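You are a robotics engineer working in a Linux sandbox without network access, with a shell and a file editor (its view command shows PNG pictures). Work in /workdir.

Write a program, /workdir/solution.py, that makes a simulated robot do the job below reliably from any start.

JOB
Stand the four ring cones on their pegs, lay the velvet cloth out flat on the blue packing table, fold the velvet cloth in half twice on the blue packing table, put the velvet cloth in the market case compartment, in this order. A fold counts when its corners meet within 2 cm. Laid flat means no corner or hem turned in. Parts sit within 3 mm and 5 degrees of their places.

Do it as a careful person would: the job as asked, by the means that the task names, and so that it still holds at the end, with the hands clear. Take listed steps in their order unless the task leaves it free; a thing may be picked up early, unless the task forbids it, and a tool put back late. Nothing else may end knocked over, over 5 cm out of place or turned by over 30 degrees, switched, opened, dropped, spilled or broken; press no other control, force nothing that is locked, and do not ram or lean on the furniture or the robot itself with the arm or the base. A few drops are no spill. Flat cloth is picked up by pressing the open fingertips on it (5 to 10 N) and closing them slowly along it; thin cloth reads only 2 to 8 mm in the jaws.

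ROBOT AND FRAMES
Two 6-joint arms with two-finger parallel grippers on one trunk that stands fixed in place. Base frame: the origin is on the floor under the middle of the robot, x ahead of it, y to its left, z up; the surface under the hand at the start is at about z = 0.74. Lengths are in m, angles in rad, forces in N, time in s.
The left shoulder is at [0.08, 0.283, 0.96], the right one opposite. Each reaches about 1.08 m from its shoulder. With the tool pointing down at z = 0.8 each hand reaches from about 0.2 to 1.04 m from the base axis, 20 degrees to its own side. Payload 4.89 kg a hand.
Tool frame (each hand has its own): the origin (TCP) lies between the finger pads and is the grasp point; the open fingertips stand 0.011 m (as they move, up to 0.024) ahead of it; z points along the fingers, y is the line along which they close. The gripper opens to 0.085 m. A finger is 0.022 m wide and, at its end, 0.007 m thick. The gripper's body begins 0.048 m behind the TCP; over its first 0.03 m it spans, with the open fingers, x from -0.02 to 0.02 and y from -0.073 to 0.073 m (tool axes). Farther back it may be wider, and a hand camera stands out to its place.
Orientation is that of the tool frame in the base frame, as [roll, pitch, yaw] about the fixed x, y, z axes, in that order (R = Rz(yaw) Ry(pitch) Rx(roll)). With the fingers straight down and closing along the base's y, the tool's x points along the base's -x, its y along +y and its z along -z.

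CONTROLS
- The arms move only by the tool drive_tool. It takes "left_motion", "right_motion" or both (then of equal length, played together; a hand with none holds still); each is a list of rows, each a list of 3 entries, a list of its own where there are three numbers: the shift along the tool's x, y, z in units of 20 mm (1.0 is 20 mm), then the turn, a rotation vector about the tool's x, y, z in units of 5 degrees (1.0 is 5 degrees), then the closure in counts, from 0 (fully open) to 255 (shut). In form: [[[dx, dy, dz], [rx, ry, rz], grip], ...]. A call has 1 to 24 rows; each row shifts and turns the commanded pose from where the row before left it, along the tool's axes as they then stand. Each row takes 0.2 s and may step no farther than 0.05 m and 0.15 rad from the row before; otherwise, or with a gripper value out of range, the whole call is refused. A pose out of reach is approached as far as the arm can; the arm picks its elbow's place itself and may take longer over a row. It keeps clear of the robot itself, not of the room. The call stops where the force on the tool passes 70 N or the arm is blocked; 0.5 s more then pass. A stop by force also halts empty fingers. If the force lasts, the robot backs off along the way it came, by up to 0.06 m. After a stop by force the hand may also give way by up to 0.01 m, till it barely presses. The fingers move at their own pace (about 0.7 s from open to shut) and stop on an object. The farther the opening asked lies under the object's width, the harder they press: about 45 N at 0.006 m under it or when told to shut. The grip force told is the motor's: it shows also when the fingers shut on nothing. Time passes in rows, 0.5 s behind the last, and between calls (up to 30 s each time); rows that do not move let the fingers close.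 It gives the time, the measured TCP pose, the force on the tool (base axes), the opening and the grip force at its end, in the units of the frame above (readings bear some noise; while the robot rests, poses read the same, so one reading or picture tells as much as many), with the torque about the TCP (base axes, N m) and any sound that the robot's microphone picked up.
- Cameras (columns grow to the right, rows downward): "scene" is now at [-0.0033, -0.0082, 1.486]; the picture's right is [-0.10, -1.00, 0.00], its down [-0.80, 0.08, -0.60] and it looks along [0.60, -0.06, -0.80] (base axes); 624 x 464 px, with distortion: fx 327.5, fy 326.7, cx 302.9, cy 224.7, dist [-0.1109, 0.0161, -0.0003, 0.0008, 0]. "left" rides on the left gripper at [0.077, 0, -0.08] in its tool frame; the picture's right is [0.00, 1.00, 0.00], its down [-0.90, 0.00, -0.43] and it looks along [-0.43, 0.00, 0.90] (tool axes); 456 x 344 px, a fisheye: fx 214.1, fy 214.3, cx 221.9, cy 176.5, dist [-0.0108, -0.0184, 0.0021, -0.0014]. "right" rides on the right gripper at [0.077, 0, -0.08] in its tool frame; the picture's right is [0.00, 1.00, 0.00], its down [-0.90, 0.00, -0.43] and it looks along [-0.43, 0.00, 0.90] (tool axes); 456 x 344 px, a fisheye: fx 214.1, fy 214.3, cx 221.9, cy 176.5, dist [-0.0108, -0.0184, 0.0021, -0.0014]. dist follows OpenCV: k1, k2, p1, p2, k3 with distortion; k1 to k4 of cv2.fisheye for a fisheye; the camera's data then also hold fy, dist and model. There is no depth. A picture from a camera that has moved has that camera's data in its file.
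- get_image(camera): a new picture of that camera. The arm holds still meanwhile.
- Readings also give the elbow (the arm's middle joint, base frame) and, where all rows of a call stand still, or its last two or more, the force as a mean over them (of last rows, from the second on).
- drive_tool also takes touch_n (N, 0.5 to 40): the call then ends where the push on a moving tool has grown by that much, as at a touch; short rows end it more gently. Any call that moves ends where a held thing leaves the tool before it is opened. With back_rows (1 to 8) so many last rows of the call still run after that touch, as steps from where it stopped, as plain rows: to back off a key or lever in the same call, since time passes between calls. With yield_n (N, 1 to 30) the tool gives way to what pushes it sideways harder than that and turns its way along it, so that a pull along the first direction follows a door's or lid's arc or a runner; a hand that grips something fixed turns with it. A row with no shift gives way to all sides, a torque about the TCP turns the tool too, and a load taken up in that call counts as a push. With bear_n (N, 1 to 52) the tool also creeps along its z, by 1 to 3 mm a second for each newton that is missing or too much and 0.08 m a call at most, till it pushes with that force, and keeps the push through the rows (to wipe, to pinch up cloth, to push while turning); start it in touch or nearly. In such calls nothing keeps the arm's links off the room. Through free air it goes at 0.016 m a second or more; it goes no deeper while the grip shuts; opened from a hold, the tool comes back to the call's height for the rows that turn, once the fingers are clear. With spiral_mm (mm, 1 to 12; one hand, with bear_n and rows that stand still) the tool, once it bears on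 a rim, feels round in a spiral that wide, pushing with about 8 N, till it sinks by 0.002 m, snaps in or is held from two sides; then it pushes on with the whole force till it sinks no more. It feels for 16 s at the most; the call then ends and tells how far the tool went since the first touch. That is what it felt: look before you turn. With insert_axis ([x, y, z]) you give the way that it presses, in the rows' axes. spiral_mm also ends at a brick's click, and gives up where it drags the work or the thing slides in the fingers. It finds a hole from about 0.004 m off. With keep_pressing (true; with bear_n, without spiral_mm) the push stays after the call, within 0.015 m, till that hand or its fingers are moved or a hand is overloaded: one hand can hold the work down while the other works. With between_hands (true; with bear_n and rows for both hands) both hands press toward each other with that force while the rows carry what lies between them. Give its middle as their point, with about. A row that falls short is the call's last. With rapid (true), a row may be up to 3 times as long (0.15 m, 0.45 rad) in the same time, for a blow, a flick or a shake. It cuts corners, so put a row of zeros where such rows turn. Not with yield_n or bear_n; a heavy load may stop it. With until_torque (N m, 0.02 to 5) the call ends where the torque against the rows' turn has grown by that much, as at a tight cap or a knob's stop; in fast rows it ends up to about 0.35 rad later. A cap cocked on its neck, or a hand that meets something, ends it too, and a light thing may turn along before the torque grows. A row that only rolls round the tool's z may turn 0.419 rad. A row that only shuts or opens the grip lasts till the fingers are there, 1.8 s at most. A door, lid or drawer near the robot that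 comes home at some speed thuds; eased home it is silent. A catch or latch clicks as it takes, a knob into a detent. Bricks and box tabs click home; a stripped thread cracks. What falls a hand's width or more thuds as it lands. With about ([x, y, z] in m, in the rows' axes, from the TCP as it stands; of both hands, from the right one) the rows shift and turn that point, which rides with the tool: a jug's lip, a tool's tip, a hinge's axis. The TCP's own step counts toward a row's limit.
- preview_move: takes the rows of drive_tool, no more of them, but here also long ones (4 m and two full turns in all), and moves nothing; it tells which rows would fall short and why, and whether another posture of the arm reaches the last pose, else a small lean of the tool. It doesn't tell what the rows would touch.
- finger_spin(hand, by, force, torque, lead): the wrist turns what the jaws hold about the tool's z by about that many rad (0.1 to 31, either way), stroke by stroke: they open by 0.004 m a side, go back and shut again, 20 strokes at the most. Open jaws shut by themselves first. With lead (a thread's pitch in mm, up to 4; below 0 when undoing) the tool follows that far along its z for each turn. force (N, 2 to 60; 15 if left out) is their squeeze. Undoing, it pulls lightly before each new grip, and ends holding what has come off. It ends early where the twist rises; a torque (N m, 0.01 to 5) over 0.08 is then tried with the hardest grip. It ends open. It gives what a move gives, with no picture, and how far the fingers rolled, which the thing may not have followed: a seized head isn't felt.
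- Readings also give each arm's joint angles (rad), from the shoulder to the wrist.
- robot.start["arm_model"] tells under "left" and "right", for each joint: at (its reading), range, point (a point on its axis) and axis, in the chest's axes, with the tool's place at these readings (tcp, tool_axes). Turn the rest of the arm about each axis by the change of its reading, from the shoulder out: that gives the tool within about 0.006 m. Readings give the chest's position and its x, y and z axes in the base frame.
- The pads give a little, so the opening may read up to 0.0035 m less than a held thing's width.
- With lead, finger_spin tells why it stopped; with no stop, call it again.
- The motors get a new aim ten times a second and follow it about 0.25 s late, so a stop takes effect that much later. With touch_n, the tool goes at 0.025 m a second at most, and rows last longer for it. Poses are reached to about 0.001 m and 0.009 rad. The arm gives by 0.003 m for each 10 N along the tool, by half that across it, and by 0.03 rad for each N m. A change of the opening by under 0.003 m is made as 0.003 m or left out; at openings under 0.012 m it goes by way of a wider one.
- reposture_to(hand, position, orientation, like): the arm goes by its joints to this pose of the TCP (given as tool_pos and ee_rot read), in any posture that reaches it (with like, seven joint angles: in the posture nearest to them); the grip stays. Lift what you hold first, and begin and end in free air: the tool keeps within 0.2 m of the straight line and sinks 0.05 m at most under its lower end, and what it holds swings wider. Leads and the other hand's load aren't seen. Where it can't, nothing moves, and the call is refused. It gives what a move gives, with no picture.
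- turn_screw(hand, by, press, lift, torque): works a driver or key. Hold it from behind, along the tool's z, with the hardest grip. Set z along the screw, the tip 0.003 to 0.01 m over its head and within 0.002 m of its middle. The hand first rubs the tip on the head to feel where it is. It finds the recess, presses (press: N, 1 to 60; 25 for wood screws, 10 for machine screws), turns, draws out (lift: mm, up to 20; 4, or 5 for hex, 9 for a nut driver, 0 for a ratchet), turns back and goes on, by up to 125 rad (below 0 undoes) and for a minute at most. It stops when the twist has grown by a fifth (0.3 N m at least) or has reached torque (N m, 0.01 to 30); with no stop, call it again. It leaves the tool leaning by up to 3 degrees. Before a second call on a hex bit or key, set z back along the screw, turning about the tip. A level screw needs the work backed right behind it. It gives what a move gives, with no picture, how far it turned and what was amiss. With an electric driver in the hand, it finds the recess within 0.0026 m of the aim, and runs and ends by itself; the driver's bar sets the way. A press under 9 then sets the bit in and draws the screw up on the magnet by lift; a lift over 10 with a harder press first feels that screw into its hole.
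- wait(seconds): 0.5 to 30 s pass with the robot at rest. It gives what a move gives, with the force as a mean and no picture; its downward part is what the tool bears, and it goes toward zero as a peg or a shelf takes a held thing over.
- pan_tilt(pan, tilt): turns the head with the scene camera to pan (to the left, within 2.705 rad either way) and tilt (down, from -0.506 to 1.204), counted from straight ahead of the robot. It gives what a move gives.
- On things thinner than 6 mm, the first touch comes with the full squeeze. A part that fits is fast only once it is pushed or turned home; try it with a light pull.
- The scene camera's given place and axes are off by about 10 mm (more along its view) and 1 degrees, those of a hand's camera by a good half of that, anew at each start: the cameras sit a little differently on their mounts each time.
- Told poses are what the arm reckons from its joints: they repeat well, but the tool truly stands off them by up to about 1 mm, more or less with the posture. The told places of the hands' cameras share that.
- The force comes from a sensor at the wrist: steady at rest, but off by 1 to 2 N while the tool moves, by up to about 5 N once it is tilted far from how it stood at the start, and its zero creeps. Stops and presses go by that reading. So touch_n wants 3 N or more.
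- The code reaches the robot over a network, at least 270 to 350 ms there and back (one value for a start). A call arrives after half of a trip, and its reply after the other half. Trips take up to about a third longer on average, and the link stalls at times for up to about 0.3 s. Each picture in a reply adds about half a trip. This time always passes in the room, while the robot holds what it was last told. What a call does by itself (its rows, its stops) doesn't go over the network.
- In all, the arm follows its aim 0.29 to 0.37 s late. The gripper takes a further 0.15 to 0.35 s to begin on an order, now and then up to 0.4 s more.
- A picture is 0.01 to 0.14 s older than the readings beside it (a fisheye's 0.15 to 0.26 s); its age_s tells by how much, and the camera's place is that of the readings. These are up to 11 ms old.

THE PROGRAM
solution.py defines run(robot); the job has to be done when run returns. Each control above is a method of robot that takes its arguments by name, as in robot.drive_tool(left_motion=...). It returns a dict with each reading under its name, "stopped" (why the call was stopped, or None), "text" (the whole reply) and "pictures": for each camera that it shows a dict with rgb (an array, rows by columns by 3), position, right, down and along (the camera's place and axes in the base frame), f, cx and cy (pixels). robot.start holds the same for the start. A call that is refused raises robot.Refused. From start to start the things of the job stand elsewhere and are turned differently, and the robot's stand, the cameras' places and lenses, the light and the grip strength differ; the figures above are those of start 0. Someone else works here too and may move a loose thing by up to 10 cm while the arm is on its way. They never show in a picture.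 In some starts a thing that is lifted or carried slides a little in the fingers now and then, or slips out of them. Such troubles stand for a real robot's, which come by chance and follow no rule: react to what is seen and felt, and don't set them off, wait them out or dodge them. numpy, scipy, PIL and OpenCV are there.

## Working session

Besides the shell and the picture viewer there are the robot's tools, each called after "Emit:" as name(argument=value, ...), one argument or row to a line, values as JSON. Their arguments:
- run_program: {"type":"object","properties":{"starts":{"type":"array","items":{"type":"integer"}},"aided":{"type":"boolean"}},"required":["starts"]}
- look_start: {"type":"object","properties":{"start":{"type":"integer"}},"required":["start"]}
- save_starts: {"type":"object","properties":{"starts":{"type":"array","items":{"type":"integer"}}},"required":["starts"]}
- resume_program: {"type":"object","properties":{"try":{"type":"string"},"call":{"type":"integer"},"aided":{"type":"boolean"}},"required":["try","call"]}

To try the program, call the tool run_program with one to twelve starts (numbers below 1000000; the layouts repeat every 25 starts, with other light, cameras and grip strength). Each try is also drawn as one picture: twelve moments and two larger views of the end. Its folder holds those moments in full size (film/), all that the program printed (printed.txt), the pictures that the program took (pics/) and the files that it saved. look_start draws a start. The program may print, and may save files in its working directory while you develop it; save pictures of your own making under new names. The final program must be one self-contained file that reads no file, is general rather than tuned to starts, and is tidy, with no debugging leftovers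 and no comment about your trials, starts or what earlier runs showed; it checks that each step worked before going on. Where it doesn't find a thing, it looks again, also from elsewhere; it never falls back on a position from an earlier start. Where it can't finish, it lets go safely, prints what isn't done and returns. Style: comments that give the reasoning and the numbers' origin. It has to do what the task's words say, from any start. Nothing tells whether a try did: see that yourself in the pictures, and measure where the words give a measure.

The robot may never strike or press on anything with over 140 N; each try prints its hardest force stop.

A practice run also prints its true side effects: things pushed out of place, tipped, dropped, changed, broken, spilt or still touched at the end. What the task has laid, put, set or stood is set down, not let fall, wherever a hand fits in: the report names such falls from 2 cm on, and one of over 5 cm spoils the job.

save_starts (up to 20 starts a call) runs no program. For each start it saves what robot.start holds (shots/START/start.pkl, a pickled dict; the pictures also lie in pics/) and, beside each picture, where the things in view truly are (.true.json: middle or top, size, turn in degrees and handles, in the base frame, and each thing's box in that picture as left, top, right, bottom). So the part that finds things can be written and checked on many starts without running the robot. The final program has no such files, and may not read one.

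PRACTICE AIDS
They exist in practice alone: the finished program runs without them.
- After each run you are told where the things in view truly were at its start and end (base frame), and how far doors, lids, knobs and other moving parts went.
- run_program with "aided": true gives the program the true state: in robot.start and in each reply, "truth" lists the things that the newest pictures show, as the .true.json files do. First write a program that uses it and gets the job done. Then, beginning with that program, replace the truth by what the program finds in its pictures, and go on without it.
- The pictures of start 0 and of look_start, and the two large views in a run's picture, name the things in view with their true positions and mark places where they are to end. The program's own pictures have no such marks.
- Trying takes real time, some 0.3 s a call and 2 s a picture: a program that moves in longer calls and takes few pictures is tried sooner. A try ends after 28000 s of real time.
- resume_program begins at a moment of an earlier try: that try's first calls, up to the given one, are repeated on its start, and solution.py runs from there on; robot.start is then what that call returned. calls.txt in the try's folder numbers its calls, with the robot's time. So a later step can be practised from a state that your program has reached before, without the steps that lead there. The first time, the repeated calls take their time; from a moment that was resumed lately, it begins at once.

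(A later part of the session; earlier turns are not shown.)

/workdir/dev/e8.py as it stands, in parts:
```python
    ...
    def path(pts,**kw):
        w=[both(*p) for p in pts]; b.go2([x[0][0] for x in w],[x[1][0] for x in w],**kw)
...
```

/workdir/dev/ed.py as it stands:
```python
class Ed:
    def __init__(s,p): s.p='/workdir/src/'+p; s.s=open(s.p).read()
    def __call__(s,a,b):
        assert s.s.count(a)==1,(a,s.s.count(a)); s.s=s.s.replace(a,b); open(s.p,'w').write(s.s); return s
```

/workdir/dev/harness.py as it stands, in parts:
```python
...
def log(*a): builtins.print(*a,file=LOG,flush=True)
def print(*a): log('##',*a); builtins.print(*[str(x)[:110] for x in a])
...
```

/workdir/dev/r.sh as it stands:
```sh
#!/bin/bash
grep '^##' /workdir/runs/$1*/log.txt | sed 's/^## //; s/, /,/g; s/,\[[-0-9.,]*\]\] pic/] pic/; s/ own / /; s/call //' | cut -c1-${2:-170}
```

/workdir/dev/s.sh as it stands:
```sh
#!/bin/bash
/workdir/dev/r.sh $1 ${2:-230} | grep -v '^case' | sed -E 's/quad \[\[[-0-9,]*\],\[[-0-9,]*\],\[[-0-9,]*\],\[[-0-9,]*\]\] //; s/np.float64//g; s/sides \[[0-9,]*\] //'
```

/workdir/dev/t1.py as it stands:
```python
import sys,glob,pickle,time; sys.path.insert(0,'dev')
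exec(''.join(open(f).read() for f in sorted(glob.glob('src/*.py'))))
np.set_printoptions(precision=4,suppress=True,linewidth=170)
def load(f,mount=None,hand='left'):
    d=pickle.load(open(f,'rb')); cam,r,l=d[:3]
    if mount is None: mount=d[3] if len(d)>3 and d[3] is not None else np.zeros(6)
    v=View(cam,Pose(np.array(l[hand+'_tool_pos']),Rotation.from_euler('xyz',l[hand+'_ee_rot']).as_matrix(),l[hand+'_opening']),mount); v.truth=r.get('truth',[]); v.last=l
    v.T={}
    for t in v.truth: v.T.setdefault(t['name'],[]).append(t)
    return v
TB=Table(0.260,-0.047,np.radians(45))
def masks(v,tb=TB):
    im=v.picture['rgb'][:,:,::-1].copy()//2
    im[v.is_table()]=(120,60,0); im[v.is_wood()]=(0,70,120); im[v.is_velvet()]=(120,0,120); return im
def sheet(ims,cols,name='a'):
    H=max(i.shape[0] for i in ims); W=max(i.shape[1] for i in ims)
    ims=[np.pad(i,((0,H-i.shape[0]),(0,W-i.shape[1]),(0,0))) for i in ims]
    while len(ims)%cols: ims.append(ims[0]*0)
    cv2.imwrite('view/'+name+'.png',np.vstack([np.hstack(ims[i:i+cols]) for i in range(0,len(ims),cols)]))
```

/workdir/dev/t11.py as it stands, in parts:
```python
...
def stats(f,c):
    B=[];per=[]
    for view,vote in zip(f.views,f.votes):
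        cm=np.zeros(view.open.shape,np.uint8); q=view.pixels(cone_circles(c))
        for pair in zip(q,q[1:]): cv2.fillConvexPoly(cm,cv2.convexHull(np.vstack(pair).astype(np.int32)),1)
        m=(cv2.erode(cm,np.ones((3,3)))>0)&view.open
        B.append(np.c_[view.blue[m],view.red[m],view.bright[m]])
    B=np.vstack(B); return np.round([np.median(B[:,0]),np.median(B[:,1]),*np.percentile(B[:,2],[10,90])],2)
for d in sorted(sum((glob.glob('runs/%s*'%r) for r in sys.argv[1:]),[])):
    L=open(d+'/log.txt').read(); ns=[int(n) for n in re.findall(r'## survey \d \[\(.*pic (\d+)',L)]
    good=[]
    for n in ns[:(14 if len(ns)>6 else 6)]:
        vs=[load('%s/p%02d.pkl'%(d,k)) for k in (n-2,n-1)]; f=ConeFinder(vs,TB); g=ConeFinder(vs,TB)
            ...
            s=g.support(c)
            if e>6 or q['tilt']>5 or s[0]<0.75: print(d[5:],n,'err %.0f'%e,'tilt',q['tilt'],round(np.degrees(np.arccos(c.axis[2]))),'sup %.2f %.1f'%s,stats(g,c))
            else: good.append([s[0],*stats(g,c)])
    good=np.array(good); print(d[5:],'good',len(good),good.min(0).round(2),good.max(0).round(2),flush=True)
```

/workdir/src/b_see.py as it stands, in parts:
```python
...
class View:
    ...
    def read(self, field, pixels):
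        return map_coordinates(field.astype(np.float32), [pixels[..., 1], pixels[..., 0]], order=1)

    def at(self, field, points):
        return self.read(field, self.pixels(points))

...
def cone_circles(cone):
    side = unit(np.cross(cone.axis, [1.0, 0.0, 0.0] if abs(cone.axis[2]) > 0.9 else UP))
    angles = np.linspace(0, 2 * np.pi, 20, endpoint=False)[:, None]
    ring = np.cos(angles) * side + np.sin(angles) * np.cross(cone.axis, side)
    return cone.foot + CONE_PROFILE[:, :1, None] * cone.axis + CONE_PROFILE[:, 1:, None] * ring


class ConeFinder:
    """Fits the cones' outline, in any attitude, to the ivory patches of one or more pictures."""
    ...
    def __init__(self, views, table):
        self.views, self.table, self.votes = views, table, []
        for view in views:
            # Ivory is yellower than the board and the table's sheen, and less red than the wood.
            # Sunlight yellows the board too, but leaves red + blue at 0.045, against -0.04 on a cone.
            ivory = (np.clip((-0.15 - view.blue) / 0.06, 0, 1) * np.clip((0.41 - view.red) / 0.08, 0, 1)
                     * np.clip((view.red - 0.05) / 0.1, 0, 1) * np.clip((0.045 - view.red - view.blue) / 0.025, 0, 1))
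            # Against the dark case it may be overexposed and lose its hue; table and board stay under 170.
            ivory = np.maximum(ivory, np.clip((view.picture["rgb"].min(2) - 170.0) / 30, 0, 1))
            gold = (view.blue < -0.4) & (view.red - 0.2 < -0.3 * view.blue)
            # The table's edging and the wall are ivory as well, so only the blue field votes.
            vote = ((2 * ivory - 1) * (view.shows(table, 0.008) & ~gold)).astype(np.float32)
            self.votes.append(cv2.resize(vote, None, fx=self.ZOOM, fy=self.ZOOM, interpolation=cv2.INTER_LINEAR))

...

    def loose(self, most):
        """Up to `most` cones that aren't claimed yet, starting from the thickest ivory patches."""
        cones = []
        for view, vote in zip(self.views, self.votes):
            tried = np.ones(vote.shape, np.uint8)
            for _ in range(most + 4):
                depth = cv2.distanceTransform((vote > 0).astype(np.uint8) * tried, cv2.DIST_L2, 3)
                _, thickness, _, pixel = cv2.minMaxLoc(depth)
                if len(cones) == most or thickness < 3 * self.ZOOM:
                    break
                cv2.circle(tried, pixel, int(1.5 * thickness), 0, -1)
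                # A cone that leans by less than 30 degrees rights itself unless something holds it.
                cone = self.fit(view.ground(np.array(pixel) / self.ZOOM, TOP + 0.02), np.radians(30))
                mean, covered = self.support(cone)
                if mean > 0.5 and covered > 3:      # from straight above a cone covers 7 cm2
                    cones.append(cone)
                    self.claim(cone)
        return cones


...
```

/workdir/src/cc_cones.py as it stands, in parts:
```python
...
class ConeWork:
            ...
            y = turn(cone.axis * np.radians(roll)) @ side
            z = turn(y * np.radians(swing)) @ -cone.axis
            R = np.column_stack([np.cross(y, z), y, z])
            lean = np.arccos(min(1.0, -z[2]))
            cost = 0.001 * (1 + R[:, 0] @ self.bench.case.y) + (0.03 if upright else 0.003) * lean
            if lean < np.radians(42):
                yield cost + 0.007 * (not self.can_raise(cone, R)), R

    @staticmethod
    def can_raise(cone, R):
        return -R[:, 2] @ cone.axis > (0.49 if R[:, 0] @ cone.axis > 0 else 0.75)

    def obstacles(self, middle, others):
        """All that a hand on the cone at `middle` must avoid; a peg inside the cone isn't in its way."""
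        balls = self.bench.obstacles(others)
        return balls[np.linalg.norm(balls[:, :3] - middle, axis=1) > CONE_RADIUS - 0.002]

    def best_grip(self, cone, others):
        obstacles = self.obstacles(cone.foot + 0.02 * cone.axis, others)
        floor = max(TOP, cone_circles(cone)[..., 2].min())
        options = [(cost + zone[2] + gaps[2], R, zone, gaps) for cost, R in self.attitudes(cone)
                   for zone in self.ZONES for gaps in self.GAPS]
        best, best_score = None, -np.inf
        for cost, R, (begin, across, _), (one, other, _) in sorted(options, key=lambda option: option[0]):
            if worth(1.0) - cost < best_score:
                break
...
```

View /workdir/view/a.png

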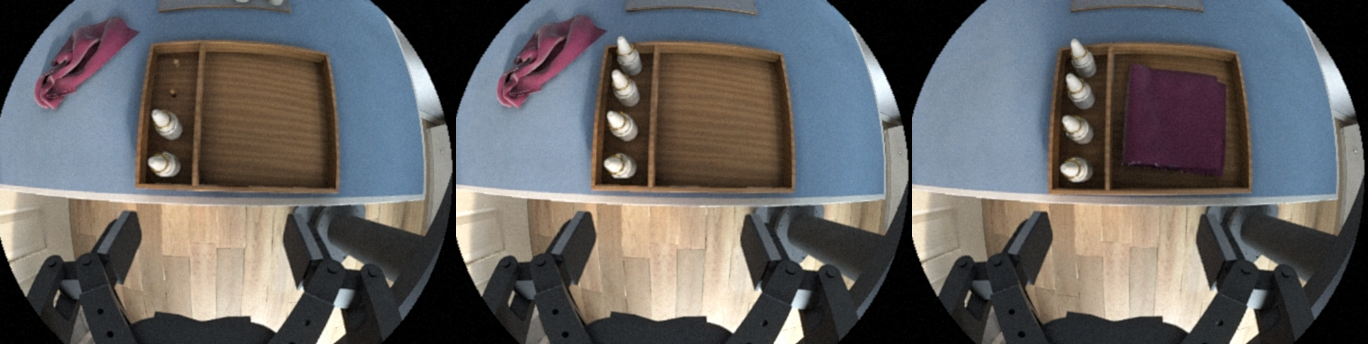

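```bash
cd /workdir && python3 - <<'P'
import sys; sys.path.insert(0,'dev')
from ed import Ed
e=Ed('b_see.py')
e('''            # Sunlight yellows the board too, but leaves red + blue at 0.045, against -0.04 on a cone.
''','')
e(''' * np.clip((0.045 - view.red - view.blue) / 0.025, 0, 1))''',')')
s=open('dev/t11.py').read()
s=s.replace("B.append(np.c_[view.blue[m],view.red[m],view.bright[m]])","B.append(np.c_[view.blue[m],view.red[m],view.bright[m]]); per.append(np.ptp(np.percentile(view.bright[m],[10,90])) if m.sum()>30 else 0)")
s=s.replace("return np.round([np.median(B[:,0]),np.median(B[:,1]),*np.percentile(B[:,2],[10,90])],2)","return np.round([max(per),np.percentile(B[:,0],5)-np.median(B[:,0])],2)")
s=s.replace("if e>6 or q['tilt']>5 or s[0]<0.75","if e>60 or s[0]<0.75").replace("14 if len(ns)>6 else 6","12 if len(ns)>6 else 4")
open('dev/t11.py','w').write(s)
P
(python3 dev/t11.py 053 > /tmp/a.txt & python3 dev/t11.py 045 > /tmp/b.txt; wait); cat /tmp/a.txt /tmp/b.txt
```

```text
053_start12 good 10 [ 0.88  0.54 -0.23] [ 0.93  0.73 -0.17]
053_start13 good 12 [ 0.87  0.53 -0.23] [ 0.96  0.67 -0.17]
053_start14 good 10 [ 0.89  0.58 -0.2 ] [ 0.94  0.76 -0.14]
053_start15 good 10 [ 0.88  0.55 -0.16] [ 0.94  0.76 -0.12]
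053_start16 good 10 [ 0.93  0.62 -0.22] [ 0.97  0.8  -0.11]
053_start17 good 10 [ 0.91  0.84 -0.16] [ 0.96  1.05 -0.11]
053_start18 good 10 [ 0.9   0.49 -0.2 ] [ 0.95  0.66 -0.15]
053_start19 7 err 52 tilt 0 63 sup 0.56 9.0 [ 0.94 -0.2 ]
053_start19 11 err 53 tilt 0 62 sup 0.55 9.0 [ 0.92 -0.21]
053_start19 good 6 [ 0.88  0.55 -0.3 ] [ 0.96  0.7  -0.18]
053_start20 7 err 36 tilt 0 111 sup 0.64 5.0 [ 0.77 -0.16]
053_start20 15 err 39 tilt 0 107 sup 0.61 4.7 [ 0.73 -0.16]
053_start20 good 8 [ 0.79  0.49 -0.18] [ 0.96  0.88 -0.1 ]
053_start21 15 err 14 tilt 0 55 sup 0.74 5.4 [ 0.84 -0.15]
053_start21 19 err 15 tilt 0 53 sup 0.73 5.5 [ 0.87 -0.11]
053_start21 good 8 [ 0.9   0.53 -0.15] [ 0.96  0.81 -0.08]
053_start22 good 10 [ 0.9   0.62 -0.18] [ 0.97  0.75 -0.11]
053_start23 37 err 198 tilt 0 0 sup 0.64 4.0 [ 0.17 -0.06]
053_start23 40 err 199 tilt 0 0 sup 0.60 3.7 [ 0.17 -0.07]
053_start23 44 err 199 tilt 0 0 sup 0.66 4.1 [ 0.2  -0.06]
053_start23 48 err 198 tilt 0 0 sup 0.72 4.5 [ 0.16 -0.05]
053_start23 52 err 198 tilt 0 0 sup 0.74 4.6 [ 0.15 -0.05]
053_start23 good 30 [ 0.79  0.38 -0.19] [ 0.97  1.03 -0.07]
045_start0 good 10 [ 0.88  0.62 -0.18] [ 0.97  1.24 -0.12]
045_start1 good 10 [ 0.8   0.5  -0.27] [ 0.89  0.76 -0.19]
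045_start10 good 10 [ 0.87  0.53 -0.26] [ 0.92  0.81 -0.2 ]
045_start11 good 10 [ 0.84  0.76 -0.21] [ 0.94  0.94 -0.16]
045_start2 18 err 13 tilt 90 106 sup 0.75 12.5 [ 1.22 -0.05]
045_start2 26 err 14 tilt 90 100 sup 0.74 12.6 [ 1.12 -0.06]
045_start2 34 err 26 tilt 91 90 sup 0.72 9.1 [ 1.4  -0.17]
045_start2 42 err 27 tilt 91 90 sup 0.71 8.9 [ 1.4  -0.19]
045_start2 46 err 27 tilt 91 90 sup 0.75 9.6 [ 1.43 -0.16]
045_start2 50 err 32 tilt 90 90 sup 0.72 9.0 [ 1.3  -0.17]
045_start2 good 21 [ 0.78  0.66 -0.2 ] [ 0.98  1.3  -0.06]
045_start3 good 10 [ 0.89  0.63 -0.24] [ 0.94  0.8  -0.16]
045_start4 good 10 [ 0.85  0.45 -0.22] [ 0.92  0.69 -0.12]
045_start5 good 10 [ 0.92  0.51 -0.16] [ 0.96  0.77 -0.1 ]
045_start6 good 10 [ 0.91  0.54 -0.19] [ 0.96  0.68 -0.15]
045_start7 good 10 [ 0.91  0.57 -0.19] [ 0.96  0.73 -0.13]
045_start8 good 10 [ 0.91  0.55 -0.21] [ 0.95  0.75 -0.13]
045_start9 good 10 [ 0.91  0.43 -0.22] [ 0.95  0.83 -0.12]
```

```bash
cd /workdir && python3 - <<'P'
import sys; sys.path.insert(0,'dev')
from ed import Ed
e=Ed('b_see.py')
e('''    def loose(self, most):
''','''    @staticmethod
    def shading(view, cone):
        """How much the brightness varies inside the outline: 0.4 or more on a cone, which is round.
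        Sunlight can turn a patch of the board ivory too, but that varies by 0.2 at most."""
        circles = cone_circles(cone)
        inner = circles + 0.3 * (circles.mean(1, keepdims=True) - circles)
        return np.ptp(np.percentile(view.at(view.bright, np.linspace(inner[:-1], inner[1:], 5)), [10, 90]))

    def loose(self, most):
''')
e('''                if mean > 0.5 and covered > 3:      # from straight above a cone covers 7 cm2
''','''                # From straight above a cone covers 7 cm2.
                if mean > 0.5 and covered > 3 and self.shading(view, cone) > 0.28:
''')
s=open('dev/t11.py').read()
s=s.replace("for d in sorted(sum","SH=[]\n_o=ConeFinder.shading\nConeFinder.shading=staticmethod(lambda v,c:(SH.append(round(float(_o(v,c)),2)),SH[-1])[1])\nfor d in sorted(sum")
s=s.replace("if e>60 or s[0]<0.75","if e>60").replace("good.min(0).round(2),good.max(0).round(2),","sorted(SH)[:9],").replace("flush=True)","flush=True); SH.clear()")
open('dev/t11.py','w').write(s)
P
(python3 dev/t11.py 053 > /tmp/a.txt & python3 dev/t11.py 045 > /tmp/b.txt; wait); cat /tmp/a.txt /tmp/b.txt | cut -c1-80
```

```text
053_start12 good 10 [0.0, 0.0, 0.0, 0.0, 0.0, 0.0, 0.0, 0.14, 0.43]
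053_start13 good 12 [0.0, 0.0, 0.0, 0.0, 0.02, 0.02, 0.04, 0.32, 0.33]
053_start14 good 10 [0.0, 0.0, 0.0, 0.0, 0.0, 0.0, 0.08, 0.43, 0.49]
053_start15 good 10 [0.0, 0.0, 0.0, 0.35, 0.35, 0.45, 0.62, 0.63, 0.65]
053_start16 good 10 [0.0, 0.07, 0.11, 0.13, 0.13, 0.32, 0.34, 0.36, 0.37]
053_start17 good 10 [0.35, 0.37, 0.39, 0.42, 0.46, 0.46, 0.5, 0.51, 0.54]
053_start18 good 10 [0.0, 0.0, 0.0, 0.0, 0.0, 0.0, 0.0, 0.0, 0.0]
053_start19 good 7 [0.0, 0.0, 0.0, 0.0, 0.0, 0.29, 0.29, 0.46, 0.54]
053_start20 good 10 [0.0, 0.0, 0.0, 0.0, 0.0, 0.0, 0.43, 0.44, 0.45]
053_start21 good 10 [0.0, 0.0, 0.0, 0.0, 0.0, 0.52, 0.53, 0.54, 0.55]
053_start22 good 10 [0.0, 0.0, 0.0, 0.0, 0.0, 0.0, 0.0, 0.43, 0.44]
053_start23 good 30 [0.0, 0.0, 0.0, 0.0, 0.0, 0.0, 0.07, 0.07, 0.07]
045_start0 good 10 [0.5, 0.5, 0.52, 0.52, 0.53, 0.54, 0.56, 0.66, 0.67]
045_start1 good 10 [0.0, 0.0, 0.0, 0.44, 0.44, 0.47, 0.47, 0.51, 0.55]
045_start10 good 10 [0.0, 0.0, 0.0, 0.0, 0.11, 0.12, 0.13, 0.48, 0.52]
045_start11 good 10 [0.0, 0.0, 0.0, 0.0, 0.0, 0.0, 0.0, 0.0, 0.24]
045_start2 good 27 [0.0, 0.0, 0.0, 0.0, 0.0, 0.0, 0.0, 0.0, 0.0]
045_start3 good 10 [0.0, 0.0, 0.0, 0.0, 0.04, 0.07, 0.17, 0.36, 0.39]
045_start4 good 10 [0.0, 0.0, 0.0, 0.0, 0.0, 0.41, 0.43, 0.45, 0.46]
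045_start5 good 10 [0.0, 0.0, 0.0, 0.0, 0.0, 0.0, 0.0, 0.0, 0.0]
045_start6 good 10 [0.0, 0.0, 0.0, 0.0, 0.0, 0.0, 0.0, 0.0, 0.0]
045_start7 good 10 [0.0, 0.0, 0.01, 0.01, 0.1, 0.17, 0.18, 0.38, 0.39]
045_start8 good 10 [0.0, 0.0, 0.0, 0.0, 0.0, 0.0, 0.0, 0.48, 0.49]
045_start9 good 10 [0.32, 0.42, 0.43, 0.44, 0.45, 0.46, 0.48, 0.48, 0.49]
```

```bash
cd /workdir && python3 - <<'P'
import sys; sys.path.insert(0,'dev')
from ed import Ed
Ed('b_see.py')('''0.4 or more on a cone, which is round.
        Sunlight can turn a patch of the board ivory too, but that varies by 0.2 at most.''','''0.3 or more on a cone, which is round.
        Sunlight can turn a patch of the board ivory too, but that varies by some 0.1.''')('self.shading(view, cone) > 0.28','self.shading(view, cone) > 0.25')
Ed('cc_cones.py')('np.arccos(min(1.0, -z[2]))','np.arccos(np.clip(-z[2], -1, 1))')
P
cat dev/seg.py | head -20; python3 dev/seg.py 053_start16 186 199 | cut -c1-220; grep -n "left the tool" runs/053_start1[69]/log.txt | cut -c1-420; dev/s.sh 053_start19 170 | sed -n '/^drape/,$p' | grep -v '^board\|^survey\|^pinch pose' | cut -c1-135 | head -44
```

```text
# seg.py run_start from to : compact per-call lines
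import sys,re,ast
f,a,b=sys.argv[1],int(sys.argv[2]),int(sys.argv[3]); cur={}
for l in open('runs/%s/log.txt'%f):
    m=re.match(r'call (\d+) t (\S+) (\{.*?\}) (.*)',l)
    if m and a<=int(m[1])<=b:
        hs=re.findall(r'\(\[.*?\], (\S+), (\S+), \[(.*?)\]\)',m[4]); cur=(m[1],m[3].replace("'",'').replace(' ',''),' '.join('o%.1f g%.0f F%s'%(float(o)*1000,float(g),F.replace(' ','')) for o,g,F in hs),m[4].split(')')[-1][:70] if 'stopped' in m[4] else '')
    m=re.match(r'\s+own (\d+) (.*) hands (.*)',l)
    if m and a<=int(m[1])<=b: print(cur[0],cur[1],m[2].replace(' ',''),m[3].replace(' ',''),cur[2],cur[3])
187 {} [[306,-52,1],[14,-51,1],[2,-46,4],[296,-48,12]] [[156,-116,168],[-145,-173,310]] o67.3 g0 F-0.7,0.2,0.3 
188 {} [[306,-52,1],[14,-51,1],[2,-46,4],[296,-48,12]] [[156,-116,84],[-145,-173,310]] o67.3 g0 F-0.8,0.1,-0.1 
190 {touch_n:4} [[306,-52,1],[14,-51,1],[2,-46,4],[296,-48,12]] [[156,-117,25],[-145,-173,310]] o67.3 g0 F-0.9,0.1,-0.2 
191 {bear_n:4} [[305,-55,1],[16,-51,2],[6,-47,5],[295,-51,11]] [[156,-118,18],[-145,-173,310]] o67.3 g3 F-0.4,0.6,6.0 
192 {bear_n:4} [[231,26,-4],[226,-253,2],[220,-263,5],[228,15,12]] [[300,-119,19],[-145,-173,310]] o66.2 g1 F-1.3,-0.6,2.1 
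193 {bear_n:4} [[447,25,-2],[442,-254,2],[437,-263,5],[443,15,12]] [[516,-120,18],[-145,-173,310]] o67.0 g1 F-1.7,-1.3,4.5 
194 {} [[447,25,-2],[441,-255,2],[436,-264,4],[443,15,12]] [[516,-120,58],[-145,-173,310]] o65.9 g0 F-0.3,0.4,-0.6 : the held thing left the tool; the commanded pose is now the measured
195 {} [[447,25,-2],[441,-255,2],[436,-264,4],[443,15,12]] [[516,-120,58],[-145,-173,310]] o78.1 g0 F-0.3,0.5,-0.5 o85.0 g0 F0.1,0.4,0.2 
196 {} [[447,25,-2],[441,-255,2],[436,-264,4],[443,15,12]] [[516,-119,210],[-145,-173,310]] o78.1 g0 F-0.9,0.5,-0.7 o85.0 g0 F0.1,0.3,-0.4 
197 {} [[447,25,-2],[441,-255,2],[436,-264,4],[443,15,12]] [[516,-119,210],[-145,-173,310]] o85.0 g0 F0.1,0.2,0.3 
198 {} [[447,25,-2],[441,-255,2],[436,-264,4],[443,15,12]] [[162,-8,224],[-145,-173,310]] o83.9 g0 F0.4,-0.3,-0.7 
runs/053_start16/log.txt:359:call 194 t 469.8 {} ([0.7102, 0.2344, 0.7983], 0.0659, 0.0, [-0.3, 0.4, -0.6]) stopped in row 3 (left hand): the held thing left the tool; the commanded pose is now the measured one
runs/053_start16/log.txt:478:call 260 t 628.7 {} ([0.5886, 0.3333, 0.7463], 0.0094, 1.5, [0.7, -3.7, -1.0]) stopped in row 1 (left hand): the held thing left the tool; the commanded pose is now the measured one
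runs/053_start19/log.txt:391:call 217 t 533.1 {} ([0.7057, 0.2356, 0.7963], 0.0655, 0.0, [0.7, 0.4, -0.6]) stopped in row 3 (left hand): the held thing left the tool; the commanded pose is now the measured one
drape 142 [[289,-162,1],[-5,-185,1],[-33,29,-88],[237,35,-105]] open 0.67 top 0.746 
find 144 [[289,-162,1],[-5,-185,1],[-33,29,-88],[237,35,-105]] open 0.67 top 0.746 miss 0.127 area 0.0
find 162 [[289,-162,1],[-5,-185,1],[-33,29,-88],[237,35,-105]] open 0.67 top 0.746 miss 0.127 area 0.0
draw_on 169 [[309,-317,1],[13,-315,1],[10,-19,6],[296,-25,18]] open 0.98 top 0.758 
find 176 [[309,-317,1],[13,-315,1],[10,-19,6],[296,-25,18]] open 0.98 top 0.758 miss 0.007 area 0.08
smooth 182 [[312,-313,1],[17,-311,1],[12,-17,7],[304,-17,7]] open 1.0 top 0.747 
smooth 189 [[308,-308,1],[14,-308,1],[10,-15,5],[301,-14,8]] open 0.99 top 0.748 
find 192 [[308,-308,1],[14,-308,1],[10,-15,5],[301,-14,8]] open 0.99 top 0.748 miss 0.006 area 0.086
spread 0.234 False 196
pinch 200 [[310,-291,1],[11,-290,1],[9,-29,6],[301,-30,8]] open 0.89 top 0.758 o2.1 g44 o2.1 g43
first_fold 206 [[308,-52,1],[12,-48,1],[8,-48,8],[301,-49,10]] open 0.52 top 0.752 GAPS [8.0,12.0]
find 209 [[308,-52,1],[12,-48,1],[8,-48,8],[301,-49,10]] open 0.52 top 0.752 miss 0.148 area 0.0442 
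cloth,trying again: something slipped from the fingers
find 222 [[450,29,-5],[431,-252,1],[431,-256,7],[448,22,10]] open 0.51 top 0.759 miss 0.155 area 0.03
drag 229 [[355,-75,1],[517,-319,1],[520,-321,7],[357,-84,10]] open 0.46 top 0.765 
find 235 [[355,-75,1],[517,-319,1],[520,-321,7],[357,-84,10]] open 0.46 top 0.765 miss 0.155 area
drag 241 [[451,19,1],[427,-265,1],[428,-269,6],[447,11,10]] open 0.49 top 0.759 
find 243 [[451,19,1],[427,-265,1],[428,-269,6],[447,11,10]] open 0.49 top 0.759 miss 0.150 area 0.041
bring_to_edge 243 [[451,19,1],[427,-265,1],[428,-269,6],[447,11,10]] open 0.49 top 0.759 
take_at_edge 250 [[451,19,1],[427,-265,1],[428,-269,6],[447,11,10]] open 0.49 top 0.759 o1.5 g44 o85.1 g0
second_fold 255 [[437,-253,7],[427,-265,1],[427,-270,6],[504,-188,6]] open 0.26 top 0.775 GAP3d 112 level 112
find 257 [[437,-253,7],[427,-265,1],[427,-270,6],[504,-188,6]] open 0.26 top 0.775 miss 0.211 a
drag 264 [[461,13,6],[439,10,1],[435,8,8],[534,-47,5]] open 0.26 top 0.772 
find 267 [[461,13,6],[439,10,1],[435,8,8],[534,-47,5]] open 0.26 top 0.772 miss 0.207 area 0.0200 pic
drag 273 [[468,20,5],[447,17,0],[443,17,7],[539,-45,5]] open 0.26 top 0.77 
find 275 [[468,20,5],[447,17,0],[443,17,7],[539,-45,5]] open 0.26 top 0.77 miss 0.221 area 0.0194 pic
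bring_to_edge 275 [[468,20,5],[447,17,0],[443,17,7],[539,-45,5]] open 0.26 top 0.77 
take_at_edge 284 [[468,20,7],[447,17,0],[443,17,7],[539,-45,5]] open 0.26 top 0.77 o3.2 g44 o85.1 g0
stow 291 [[706,-52,11],[687,-39,7],[683,-41,12],[751,-128,25]] open 0.25 top 0.783 GAP3d 112 level 111
find 293 [[706,-52,11],[687,-39,7],[683,-41,12],[751,-128,25]] open 0.25 top 0.783 miss 0.210 are
pinch 301 [[704,-66,11],[689,-38,7],[685,-39,11],[761,-133,16]] open 0.25 top 0.785 o7.2 g31 o85.1 g0
trail 305 [[163,-61,2],[134,-132,1],[129,-135,5],[189,-36,2]] open 0.18 top 0.788 
find 310 [[170,-57,1],[139,-127,1],[134,-133,3],[199,-37,5]] open 0.2 top 0.796 miss 0.236 area 0.0155
drag 317 [[137,-93,1],[143,-208,1],[140,-214,3],[184,-103,4]] open 0.22 top 0.795 
shift 317 [[137,-93,1],[143,-208,1],[140,-214,3],[184,-103,4]] open 0.22 top 0.795 
find 320 [[137,-93,1],[143,-208,1],[140,-214,3],[184,-103,4]] open 0.22 top 0.795 miss 0.228 area 0
find 326 [[137,-93,1],[143,-208,1],[140,-214,3],[184,-103,4]] open 0.22 top 0.795 miss 0.203 area 
corners [([113,-206],111,(0.48)),([194,-230],113,(0.51)),([142,-13],110,(0.88))]
spread 0.18 False 330
pinch 334 [[120,-78,1],[150,-222,2],[151,-228,12],[173,-113,6]] open 0.21 top 0.775 o4.0 g44 o2.5 g44
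spread 0.205 True 338
cloth,trying again: the cloth didn't hang open
trail 346 [[189,-309,1],[160,-59,18],[164,-24,15],[148,-289,19]] open 0.35 top 0.788 
find 351 [[189,-309,1],[158,-62,18],[158,-27,10],[148,-289,19]] open 0.38 top 0.787 miss 0.173 area 0
```

```bash
cd /workdir && python3 dev/seg.py 053_start17 184 197 | cut -c1-200; python3 dev/seg.py 053_start13 206 217 | cut -c1-200; for r in 045 053; do for d in runs/${r}_start*; do echo -n "${d:5} "; grep -E '^## take_at_edge' $d/log.txt | sed -E 's/.* (o[0-9.]+ g[0-9]+) o.*/\1/' | tr '\n' ' '; echo -n '; '; done; done
```

```text
185 {touch_n:7} [[325,-295,1],[31,-300,1],[22,-7,1],[308,-7,19]] [[290,-145,30],[58,-151,31]] o45.1 g0 F-0.1,0.5,0.0 o43.1 g0 F-1.3,0.4,-0.7 
186 {bear_n:7} [[326,-294,1],[31,-300,1],[23,-7,1],[309,-10,19]] [[290,-146,23],[59,-151,23]] o45.1 g2 F-0.6,0.5,7.3 o43.7 g1 F-2.8,-1.2,10.3 
187 {bear_n:7} [[330,-272,1],[32,-283,1],[24,-22,1],[312,-28,19]] [[290,-146,26],[59,-151,26]] o11.2 g5 F-0.9,1.3,8.3 o10.1 g0 F-1.6,-0.2,0.5 
188 {} [[335,-259,1],[39,-283,1],[26,-23,1],[314,-32,19]] [[290,-146,26],[59,-151,25]] o3.1 g8 F-1.0,-1.2,6.6 o2.8 g2 F-5.0,-0.1,13.5 
189 {} [[335,-259,1],[39,-283,1],[27,-22,1],[314,-32,19]] [[290,-146,26],[59,-151,26]] o3.1 g8 F-1.5,-0.9,7.8 o2.0 g27 F1.0,0.8,1.7 
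190 {} [[335,-259,1],[39,-283,1],[27,-21,1],[316,-32,19]] [[290,-146,26],[58,-151,26]] o3.9 g0 F0.4,0.2,2.8 o2.0 g27 F-0.1,0.9,2.1 
191 {} [[335,-259,1],[39,-283,1],[27,-21,1],[316,-32,19]] [[290,-146,26],[59,-151,26]] o2.5 g27 F-0.5,0.4,3.7 o2.0 g27 F1.3,1.5,1.5 
192 {} [[332,-155,40],[39,-152,19],[32,-150,24],[320,-131,41]] [[290,-145,178],[59,-151,178]] o2.5 g26 F-1.2,0.4,-0.8 o2.0 g27 F-1.1,0.5,-1.3 
193 {} [[337,21,-2],[43,28,-42],[35,28,-36],[321,43,1]] [[290,-72,35],[59,-72,33]] o2.5 g26 F-1.2,-0.4,0.7 o2.0 g26 F-1.0,0.9,-1.2 
194 {} [[339,-88,1],[43,-48,1],[36,-50,2],[322,-70,19]] [[290,-180,32],[59,-180,31]] o2.5 g27 F-1.1,-0.9,1.1 o2.0 g27 F-0.3,1.9,-0.1 
195 {} [[341,-88,1],[47,-49,1],[39,-52,3],[324,-68,19]] [[290,-180,33],[59,-180,31]] o40.3 g0 F-0.8,0.4,0.0 o40.0 g0 F-1.1,0.3,-0.8 
196 {} [[341,-88,1],[47,-49,1],[39,-52,3],[325,-68,19]] [[291,-210,111],[59,-210,109]] o40.3 g0 F0.2,0.6,-0.3 o40.0 g0 F-0.9,0.1,-1.3 
197 {} [[341,-88,1],[47,-49,1],[39,-52,3],[325,-68,19]] [[291,-210,111],[-143,-168,310]] o85.1 g0 F-1.1,-0.8,-0.2 
206 {bear_n:7} [[317,-294,1],[23,-299,1],[12,-8,6],[299,-6,18]] [[283,-145,23],[50,-151,23]] o44.1 g1 F-0.8,0.7,8.0 o43.5 g1 F-1.1,-1.6,8.9 
207 {bear_n:7} [[318,-278,1],[22,-282,1],[13,-24,6],[301,-22,18]] [[283,-145,25],[50,-150,26]] o8.7 g2 F0.1,0.2,7.6 o9.1 g0 F0.1,-0.4,2.1 
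208 {} [[319,-277,1],[21,-282,1],[13,-24,6],[301,-22,18]] [[283,-146,25],[49,-151,25]] o3.2 g4 F1.0,-2.3,6.7 o4.0 g0 F-2.2,-1.5,10.4 
209 {} [[319,-277,1],[21,-282,1],[12,-23,6],[301,-22,18]] [[283,-146,25],[49,-151,25]] o3.2 g4 F1.0,-2.1,6.6 o2.1 g32 F-0.2,-0.7,1.8 
210 {} [[318,-278,1],[21,-282,1],[12,-23,6],[298,-19,18]] [[283,-146,26],[49,-151,25]] o5.5 g0 F-0.1,-0.6,0.9 o2.1 g33 F-0.1,-0.8,12.2 
211 {} [[318,-278,1],[21,-282,1],[12,-23,6],[298,-19,18]] [[283,-146,25],[50,-151,25]] o2.1 g33 F0.5,-0.5,2.2 o2.1 g32 F-10.1,-5.2,42.5 
212 {} [[313,-157,19],[21,-161,21],[12,-145,25],[303,-133,22]] [[283,-145,178],[50,-151,179]] o2.1 g33 F-0.1,-0.4,-0.4 o2.1 g33 F-0.1,-0.1,-0.3 
213 {} [[313,15,-44],[20,25,-35],[14,29,-32],[301,42,-32]] [[283,-72,34],[50,-72,35]] o2.1 g33 F-0.5,0.4,0.8 o2.1 g33 F-0.1,-0.3,0.7 
214 {} [[315,-48,1],[18,-52,2],[14,-51,8],[305,-49,17]] [[283,-179,31],[51,-180,32]] o2.1 g33 F-0.3,0.5,0.7 o2.1 g33 F-0.8,0.2,0.5 
215 {} [[314,-48,1],[18,-52,2],[14,-51,8],[304,-50,17]] [[283,-179,32],[51,-179,32]] o40.1 g0 F-0.2,0.1,-0.1 o40.1 g0 F-0.3,-0.1,0.0 
216 {} [[314,-48,1],[18,-52,2],[14,-51,8],[304,-50,17]] [[282,-211,110],[50,-210,110]] o40.1 g0 F0.3,-0.1,-0.2 o40.1 g0 F-0.5,-0.6,-0.2 
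217 {} [[314,-48,1],[18,-52,2],[14,-51,8],[304,-50,17]] [[282,-211,109],[-144,-168,310]] o85.1 g0 F0.3,-0.5,-0.1 
045_start0 o2.4 g44 o4.1 g45 ; 045_start1 o2.6 g40 o3.8 g40 ; 045_start10 o2.3 g32 o4.0 g32 ; 045_start11 o2.9 g21 o4.3 g21 ; 045_start2 ; 045_start3 o2.3 g40 o4.0 g40 ; 045_start4 o2.3 g44 o3.9 g44 ; 045_start5 o2.5 g45 o4.3 g12 ; 045_start6 o2.5 g31 o4.0 g31 ; 045_start7 o2.3 g32 o3.9 g32 ; 045_start8 o2.3 g30 o4.0 g30 ; 045_start9 o2.5 g44 o3.5 g44 ; 053_start12 o2.4 g28 o4.0 g28 ; 053_start13 o2.5 g33 o4.0 g33 ; 053_start14 o2.3 g36 o3.9 g36 ; 053_start15 o2.9 g23 o4.4 g22 ; 053_start16 o2.5 g21 o4.3 g13 ; 053_start17 o2.5 g27 o3.1 g27 ; 053_start18 o2.3 g42 o3.9 g42 ; 053_start19 o1.5 g44 o3.2 g44 o2.9 g11 o4.0 g44 ; 053_start20 o2.9 g24 o4.4 g24 ; 053_start21 o2.4 g26 o4.3 g27 ; 053_start22 o2.4 g35 o4.1 g35 ; 053_start23 ; 
```

```bash
cd /workdir && for d in runs/045_start* runs/053_start*; do python3 - $d <<'P'
import sys,re
L=open(sys.argv[1]+'/log.txt').read().split('\n')
i=[k for k,l in enumerate(L) if l.startswith('## first_fold')]
if i:
    j=[k for k,l in enumerate(L) if l.startswith('## take_at_edge') and k>i[0]][0]
    f=[l for l in L[i[0]:j] if l.startswith('## find')]
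    g=lambda l:(re.search(r'own (\[\[.*?\]\])',l)[1].replace(' ',''),re.search(r'top (\S+)',l)[1],re.search(r'sides (\[.*?\])',l)[1].replace(' ',''),'p'+re.search(r'pic (\d+)',l)[1])
    print(sys.argv[1][5:].replace('start',''),*g(f[0])[1:],'|',len(f)-1,*g(f[-1]),re.search(r'GAP3d (\d+)',[l for l in L if l.startswith('## second_fold')][0])[1])
P
done
```

```text
045_0 0.749 [300,151,297,144] p39 | 1 [[446,28,-5],[441,-263,2],[438,-266,6],[448,22,9]] 0.749 [147,277,147,277] p41 9
045_1 0.749 [301,153,295,144] p39 | 2 [[452,30,-6],[438,-263,2],[435,-266,6],[452,27,3]] 0.748 [147,277,148,280] p43 7
045_10 0.753 [301,154,296,144] p39 | 2 [[447,20,1],[438,-262,2],[433,-264,7],[447,11,7]] 0.761 [149,273,147,285] p43 24
045_11 0.751 [300,154,297,143] p37 | 1 [[445,28,-7],[438,-261,2],[437,-267,5],[444,24,12]] 0.752 [148,280,148,279] p39 13
045_3 0.751 [302,151,295,144] p39 | 1 [[446,25,-11],[439,-263,2],[438,-268,4],[443,23,11]] 0.751 [147,278,148,278] p41 19
045_4 0.754 [303,153,293,144] p39 | 1 [[449,29,-6],[436,-259,1],[434,-263,2],[453,19,2]] 0.753 [148,275,147,279] p41 23
045_5 0.753 [304,150,293,146] p39 | 1 [[449,29,-5],[437,-261,2],[436,-267,4],[447,21,10]] 0.75 [147,275,145,280] p41 13
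045_6 0.754 [300,150,293,144] p39 | 1 [[448,26,-4],[437,-265,2],[436,-269,9],[452,19,2]] 0.752 [147,281,146,283] p41 18
045_7 0.752 [301,152,293,145] p39 | 1 [[446,28,-4],[440,-264,2],[439,-269,5],[446,21,12]] 0.752 [147,282,147,278] p41 10
045_8 0.752 [302,150,295,146] p39 | 1 [[447,30,-4],[437,-261,1],[438,-266,8],[445,23,9]] 0.749 [148,275,147,279] p41 13
045_9 0.749 [302,151,293,145] p39 | 1 [[441,27,-4],[435,-263,2],[435,-267,6],[441,24,9]] 0.749 [147,280,147,280] p41 20
053_12 0.75 [300,153,296,144] p39 | 1 [[444,27,-4],[436,-263,2],[434,-268,5],[445,21,10]] 0.75 [148,280,147,283] p41 13
053_13 0.757 [301,153,296,143] p44 | 1 [[446,28,-5],[437,-262,2],[437,-265,8],[448,20,18]] 0.758 [147,277,148,277] p46 25
053_14 0.75 [303,151,293,144] p39 | 1 [[447,28,-5],[433,-261,2],[434,-263,10],[446,23,9]] 0.75 [146,273,147,279] p41 13
053_15 0.75 [300,151,294,144] p39 | 1 [[450,26,-4],[432,-265,2],[431,-267,3],[451,22,8]] 0.749 [146,277,147,284] p41 13
053_16 0.755 [306,137,291,152] p39 | 4 [[456,26,-1],[440,-262,1],[439,-270,1],[452,13,12]] 0.763 [135,282,149,280] p49 25
053_17 0.759 [303,153,291,142] p41 | 1 [[470,30,-5],[426,-249,1],[429,-258,2],[452,13,19]] 0.76 [148,267,149,287] p43 40
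053_18 0.754 [301,150,292,144] p39 | 1 [[448,28,-6],[431,-263,2],[432,-266,3],[446,21,8]] 0.753 [148,281,148,283] p41 9
053_19 0.752 [302,151,295,145] p47 | 3 [[451,19,1],[427,-265,1],[428,-269,6],[447,11,10]] 0.759 [145,277,146,291] p55 112
053_20 0.752 [301,152,295,143] p42 | 1 [[447,27,-5],[434,-262,2],[433,-265,4],[446,20,11]] 0.751 [147,277,147,282] p44 14
053_21 0.752 [299,151,294,147] p40 | 1 [[447,29,-3],[438,-263,1],[436,-268,2],[444,23,9]] 0.749 [148,277,146,278] p42 14
053_22 0.753 [302,153,295,144] p39 | 1 [[444,28,-4],[436,-263,2],[436,-268,4],[443,22,10]] 0.75 [146,281,148,280] p41 11
```

```bash
cd /workdir && sed -n '/^Corner = /,$p' src/b_see.py; sed -n '/^class Frame/,/^def find_table/p' src/b_see.py
```

```text
Corner = namedtuple("Corner", "point inward angle")


class Cloth:
    """The cloth's outline: points about 1 mm apart that run anticlockwise."""

    def __init__(self, points, view=None):
        self.view = view
        lengths = np.r_[0, np.cumsum(np.linalg.norm(np.diff(points, axis=0), axis=1))]
        even = np.stack([np.interp(np.arange(0, lengths[-1], 0.001), lengths, axis) for axis in points.T], 1)
        even = gaussian_filter1d(even, 1.5, axis=0, mode="wrap")
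        area = np.sum(np.cross(even, np.roll(even, -1, axis=0))[:, 2]) / 2
        self.points, self.area = even if area > 0 else even[::-1], abs(area)
        self.middle = (even.min(0) + even.max(0)) / 2
        along = np.roll(self.points, -4, axis=0) - np.roll(self.points, 4, axis=0)
        self.outward = np.cross(along, UP) / np.linalg.norm(along, axis=1)[:, None]

    def depth(self, point):
        """How far a point lies inside the outline."""
        return cv2.pointPolygonTest(self.points[:, :2].astype(np.float32), (float(point[0]), float(point[1])), True)

    def corners(self):
        """The places where the outline turns outward sharply, judged over 18 mm on either side."""
        ahead, behind = (np.roll(self.points, shift, axis=0) - self.points for shift in (-18, 18))
        angles = np.arctan2(np.cross(ahead, behind)[:, 2], np.sum(ahead * behind, axis=1)) % (2 * np.pi)
        sharpest = np.all([angles <= np.roll(angles, shift) for shift in range(-15, 16)], axis=0)
        return [Corner(self.points[i], unit(unit(ahead[i]) + unit(behind[i])), angles[i])
                for i in np.nonzero(sharpest & (angles < np.radians(140)))[0]]

    def quadrangle(self):
        """The points where the lines of the four sides cross, anticlockwise."""
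        box = cv2.boxPoints(cv2.minAreaRect(self.points[:, :2].astype(np.float32))).astype(float)
        box = box[np.argsort([heading_of(corner - box.mean(0)) for corner in box])]
        lines = []
        for a, b in zip(box, np.roll(box, -1, axis=0)):
            along = unit(b - a)
            share = (self.points[:, :2] - a) @ along / np.linalg.norm(b - a)
            facing = self.outward[:, :2] @ [along[1], -along[0]] > 0.7
            side = self.points[facing & (np.abs(share - 0.5) < 0.42), :2]
            if len(side) < 5:
                side = np.array([a, b])
            dx, dy, x, y = cv2.fitLine(side.astype(np.float32), cv2.DIST_L1, 0, 1e-4, 1e-3).ravel()
            lines.append([dy, -dx, dx * y - dy * x])
        crossings = np.cross(np.roll(lines, 1, axis=0), lines)
        return np.c_[crossings[:, :2] / crossings[:, 2:], np.full(4, self.points[0, 2])]

    def hems(self, direction):
        """The quadrangle's corners, beginning with the right one of the side that faces `direction`."""
        corners = self.quadrangle()
        return np.roll(corners, -np.argmax((corners + np.roll(corners, -1, axis=0)) @ direction), axis=0)

    def size(self):
        """Width and length of the tightest rectangle."""
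        return sorted(cv2.minAreaRect(self.points[:, :2].astype(np.float32))[1])

    def kite(self, short_of):
        """The narrow end of a long outline, and the two places `short_of` its broad end."""
        far = np.linalg.norm(self.points[:, None] - self.points[None, ::5], axis=2).max(1)
        one = np.argmax(far)
        other = np.argmax(np.linalg.norm(self.points - self.points[one], axis=1))
        count, steps = len(self.points), int(1000 * short_of)
        tip, tail = sorted((one, other), key=lambda i: np.linalg.norm(self.points[i - steps] - self.points[(i + steps) % count]))
        return (Corner(self.points[tip], unit(self.points[tail] - self.points[tip]), np.pi / 2),
                [Corner(self.points[i % count], -self.outward[i % count], np.pi) for i in (tail - steps, tail + steps)])

    def shortfalls(self):
        """Lay the flat cloth's square over the outline. Returns points round that square, the way
        outward at each, and how far the cloth stays behind there."""
        def misfit(values):     # cloth may be missing inside the square, but can't lie outside it
            distance = box_distance(np.abs(Frame(*values).local(self.points)) - half)
            return np.sum(np.where(distance > 0, 2 * distance, 0.004 * np.log1p(np.abs(distance) / 0.004)))

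        half = CLOTH_SIDE / 2
        a, b, _, _ = self.quadrangle()
        start = np.r_[self.middle[:2], heading_of(b - a)]
        simplex = start + np.vstack([np.zeros(3), np.diag([0.01, 0.01, 0.05])])
        frame = Frame(*minimize(misfit, start, method="Nelder-Mead", options=dict(initial_simplex=simplex)).x)
        shares = np.array([[x, y] for x in np.linspace(-1, 1, 7) for y in np.linspace(-1, 1, 7) if max(abs(x), abs(y)) == 1])
        points = frame.point(*(shares * half).T)
        outward = [unit(np.fix(x) * frame.x + np.fix(y) * frame.y) for x, y in shares]
        return points, np.array(outward), np.array([-self.depth(point) for point in points])

    def agrees_with(self, view, near):
        """Whether the outline round the point `near` is still where a new picture shows it."""
        close = np.linalg.norm(self.points - near, axis=1) < 0.07
        inside, outside = (self.points[close] + self.outward[close] * way for way in (-0.008, 0.012))
        seen = (view.at(view.open, inside) > 0.9) & (view.at(view.open, outside) > 0.9)
        same = (view.at(view.is_velvet(), inside) > 0.5) & (view.at(view.is_velvet(), outside) < 0.5)
        return np.count_nonzero(same & seen) >= 0.5 * np.count_nonzero(seen)


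def find_cloth(view, table, z):
    """The cloth, as far as it is over the table, and whether the picture shows all of it."""
    chart = table.chart(0.001, z, RIM)
    outline = chart.largest(view.at(view.is_velvet(), chart.points) > 0.5, 4, 7)
    if outline is None or cv2.contourArea(outline) < 2000:      # mm2; a tight heap covers 10000
        return None, False
    cloth = Cloth(chart.place(outline), view)
    around = cloth.points + 0.006 * cloth.outward
    return cloth, bool(np.all(view.at(view.open, around[table.covers(around)]) > 0.5))
class Frame:
    """A level frame on the table: x along `heading`, y to its left."""

    def __init__(self, x, y, heading):
        self.origin, self.heading = np.array([x, y, 0.0]), heading
        self.x = level(heading)
        self.y = np.cross(UP, self.x)

    def point(self, x, y, z=TOP):
        x, y, z = (np.asarray(value, float)[..., None] for value in (x, y, z))
        return self.origin + x * self.x + y * self.y + z * UP

    def local(self, points):
        return (np.asarray(points)[..., :2] - self.origin[:2]) @ np.array([self.x[:2], self.y[:2]]).T

    def values(self):
        return np.array([self.origin[0], self.origin[1], self.heading])


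class Chart:
    """A square grid of points on a level plane, for looking at pictures as from straight above."""

    def __init__(self, frame, xs, ys, cell, z):
        self.frame, self.corner, self.cell, self.z = frame, np.array([xs[0], ys[0]]), cell, z
        self.points = frame.point(*np.meshgrid(np.arange(*xs, cell), np.arange(*ys, cell)), z)

    def place(self, cells):
        xy = self.corner + np.asarray(cells, float) * self.cell
        return self.frame.point(xy[..., 0], xy[..., 1], self.z)

    def largest(self, mask, trim, bridge=1):
        """Outline (in cells) of the largest patch, without what is thinner than `trim` cells."""
        mask = cv2.morphologyEx(mask.astype(np.uint8), cv2.MORPH_OPEN, np.ones((trim, trim)))
        mask = cv2.morphologyEx(mask, cv2.MORPH_CLOSE, np.ones((bridge, bridge)))
        outlines = cv2.findContours(mask, cv2.RETR_EXTERNAL, cv2.CHAIN_APPROX_NONE)[0]
        return max(outlines, key=cv2.contourArea)[:, 0] if outlines else None

    def rectangle(self, outline):
        """The frame (x along the longer side), length and width of the tightest rectangle."""
        a, b, c, _ = self.place(cv2.boxPoints(cv2.minAreaRect(outline)))
        long, short = sorted([b - a, c - b], key=np.linalg.norm, reverse=True)
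        return Frame(*(a + c)[:2] / 2, heading_of(long)), np.linalg.norm(long), np.linalg.norm(short)


class Table(Frame):
    """The origin is the blue field's corner nearest the robot. x runs along the front edge, away
    from the robot; the field lies at x > 0 and -DEPTH < y < 0, with the room's wall behind it."""
    DEPTH, LENGTH = 0.52, 1.3

    def chart(self, cell, z=TOP, margin=0.0, length=LENGTH):
        return Chart(self, (-margin, length + margin), (-self.DEPTH - margin, margin), cell, z)

    def covers(self, points, margin=0.0):
        x, y = np.moveaxis(self.local(points), -1, 0)
        return (x > margin) & (x < self.LENGTH - margin) & (y < -margin) & (y > margin - self.DEPTH)


def find_table(view):
```

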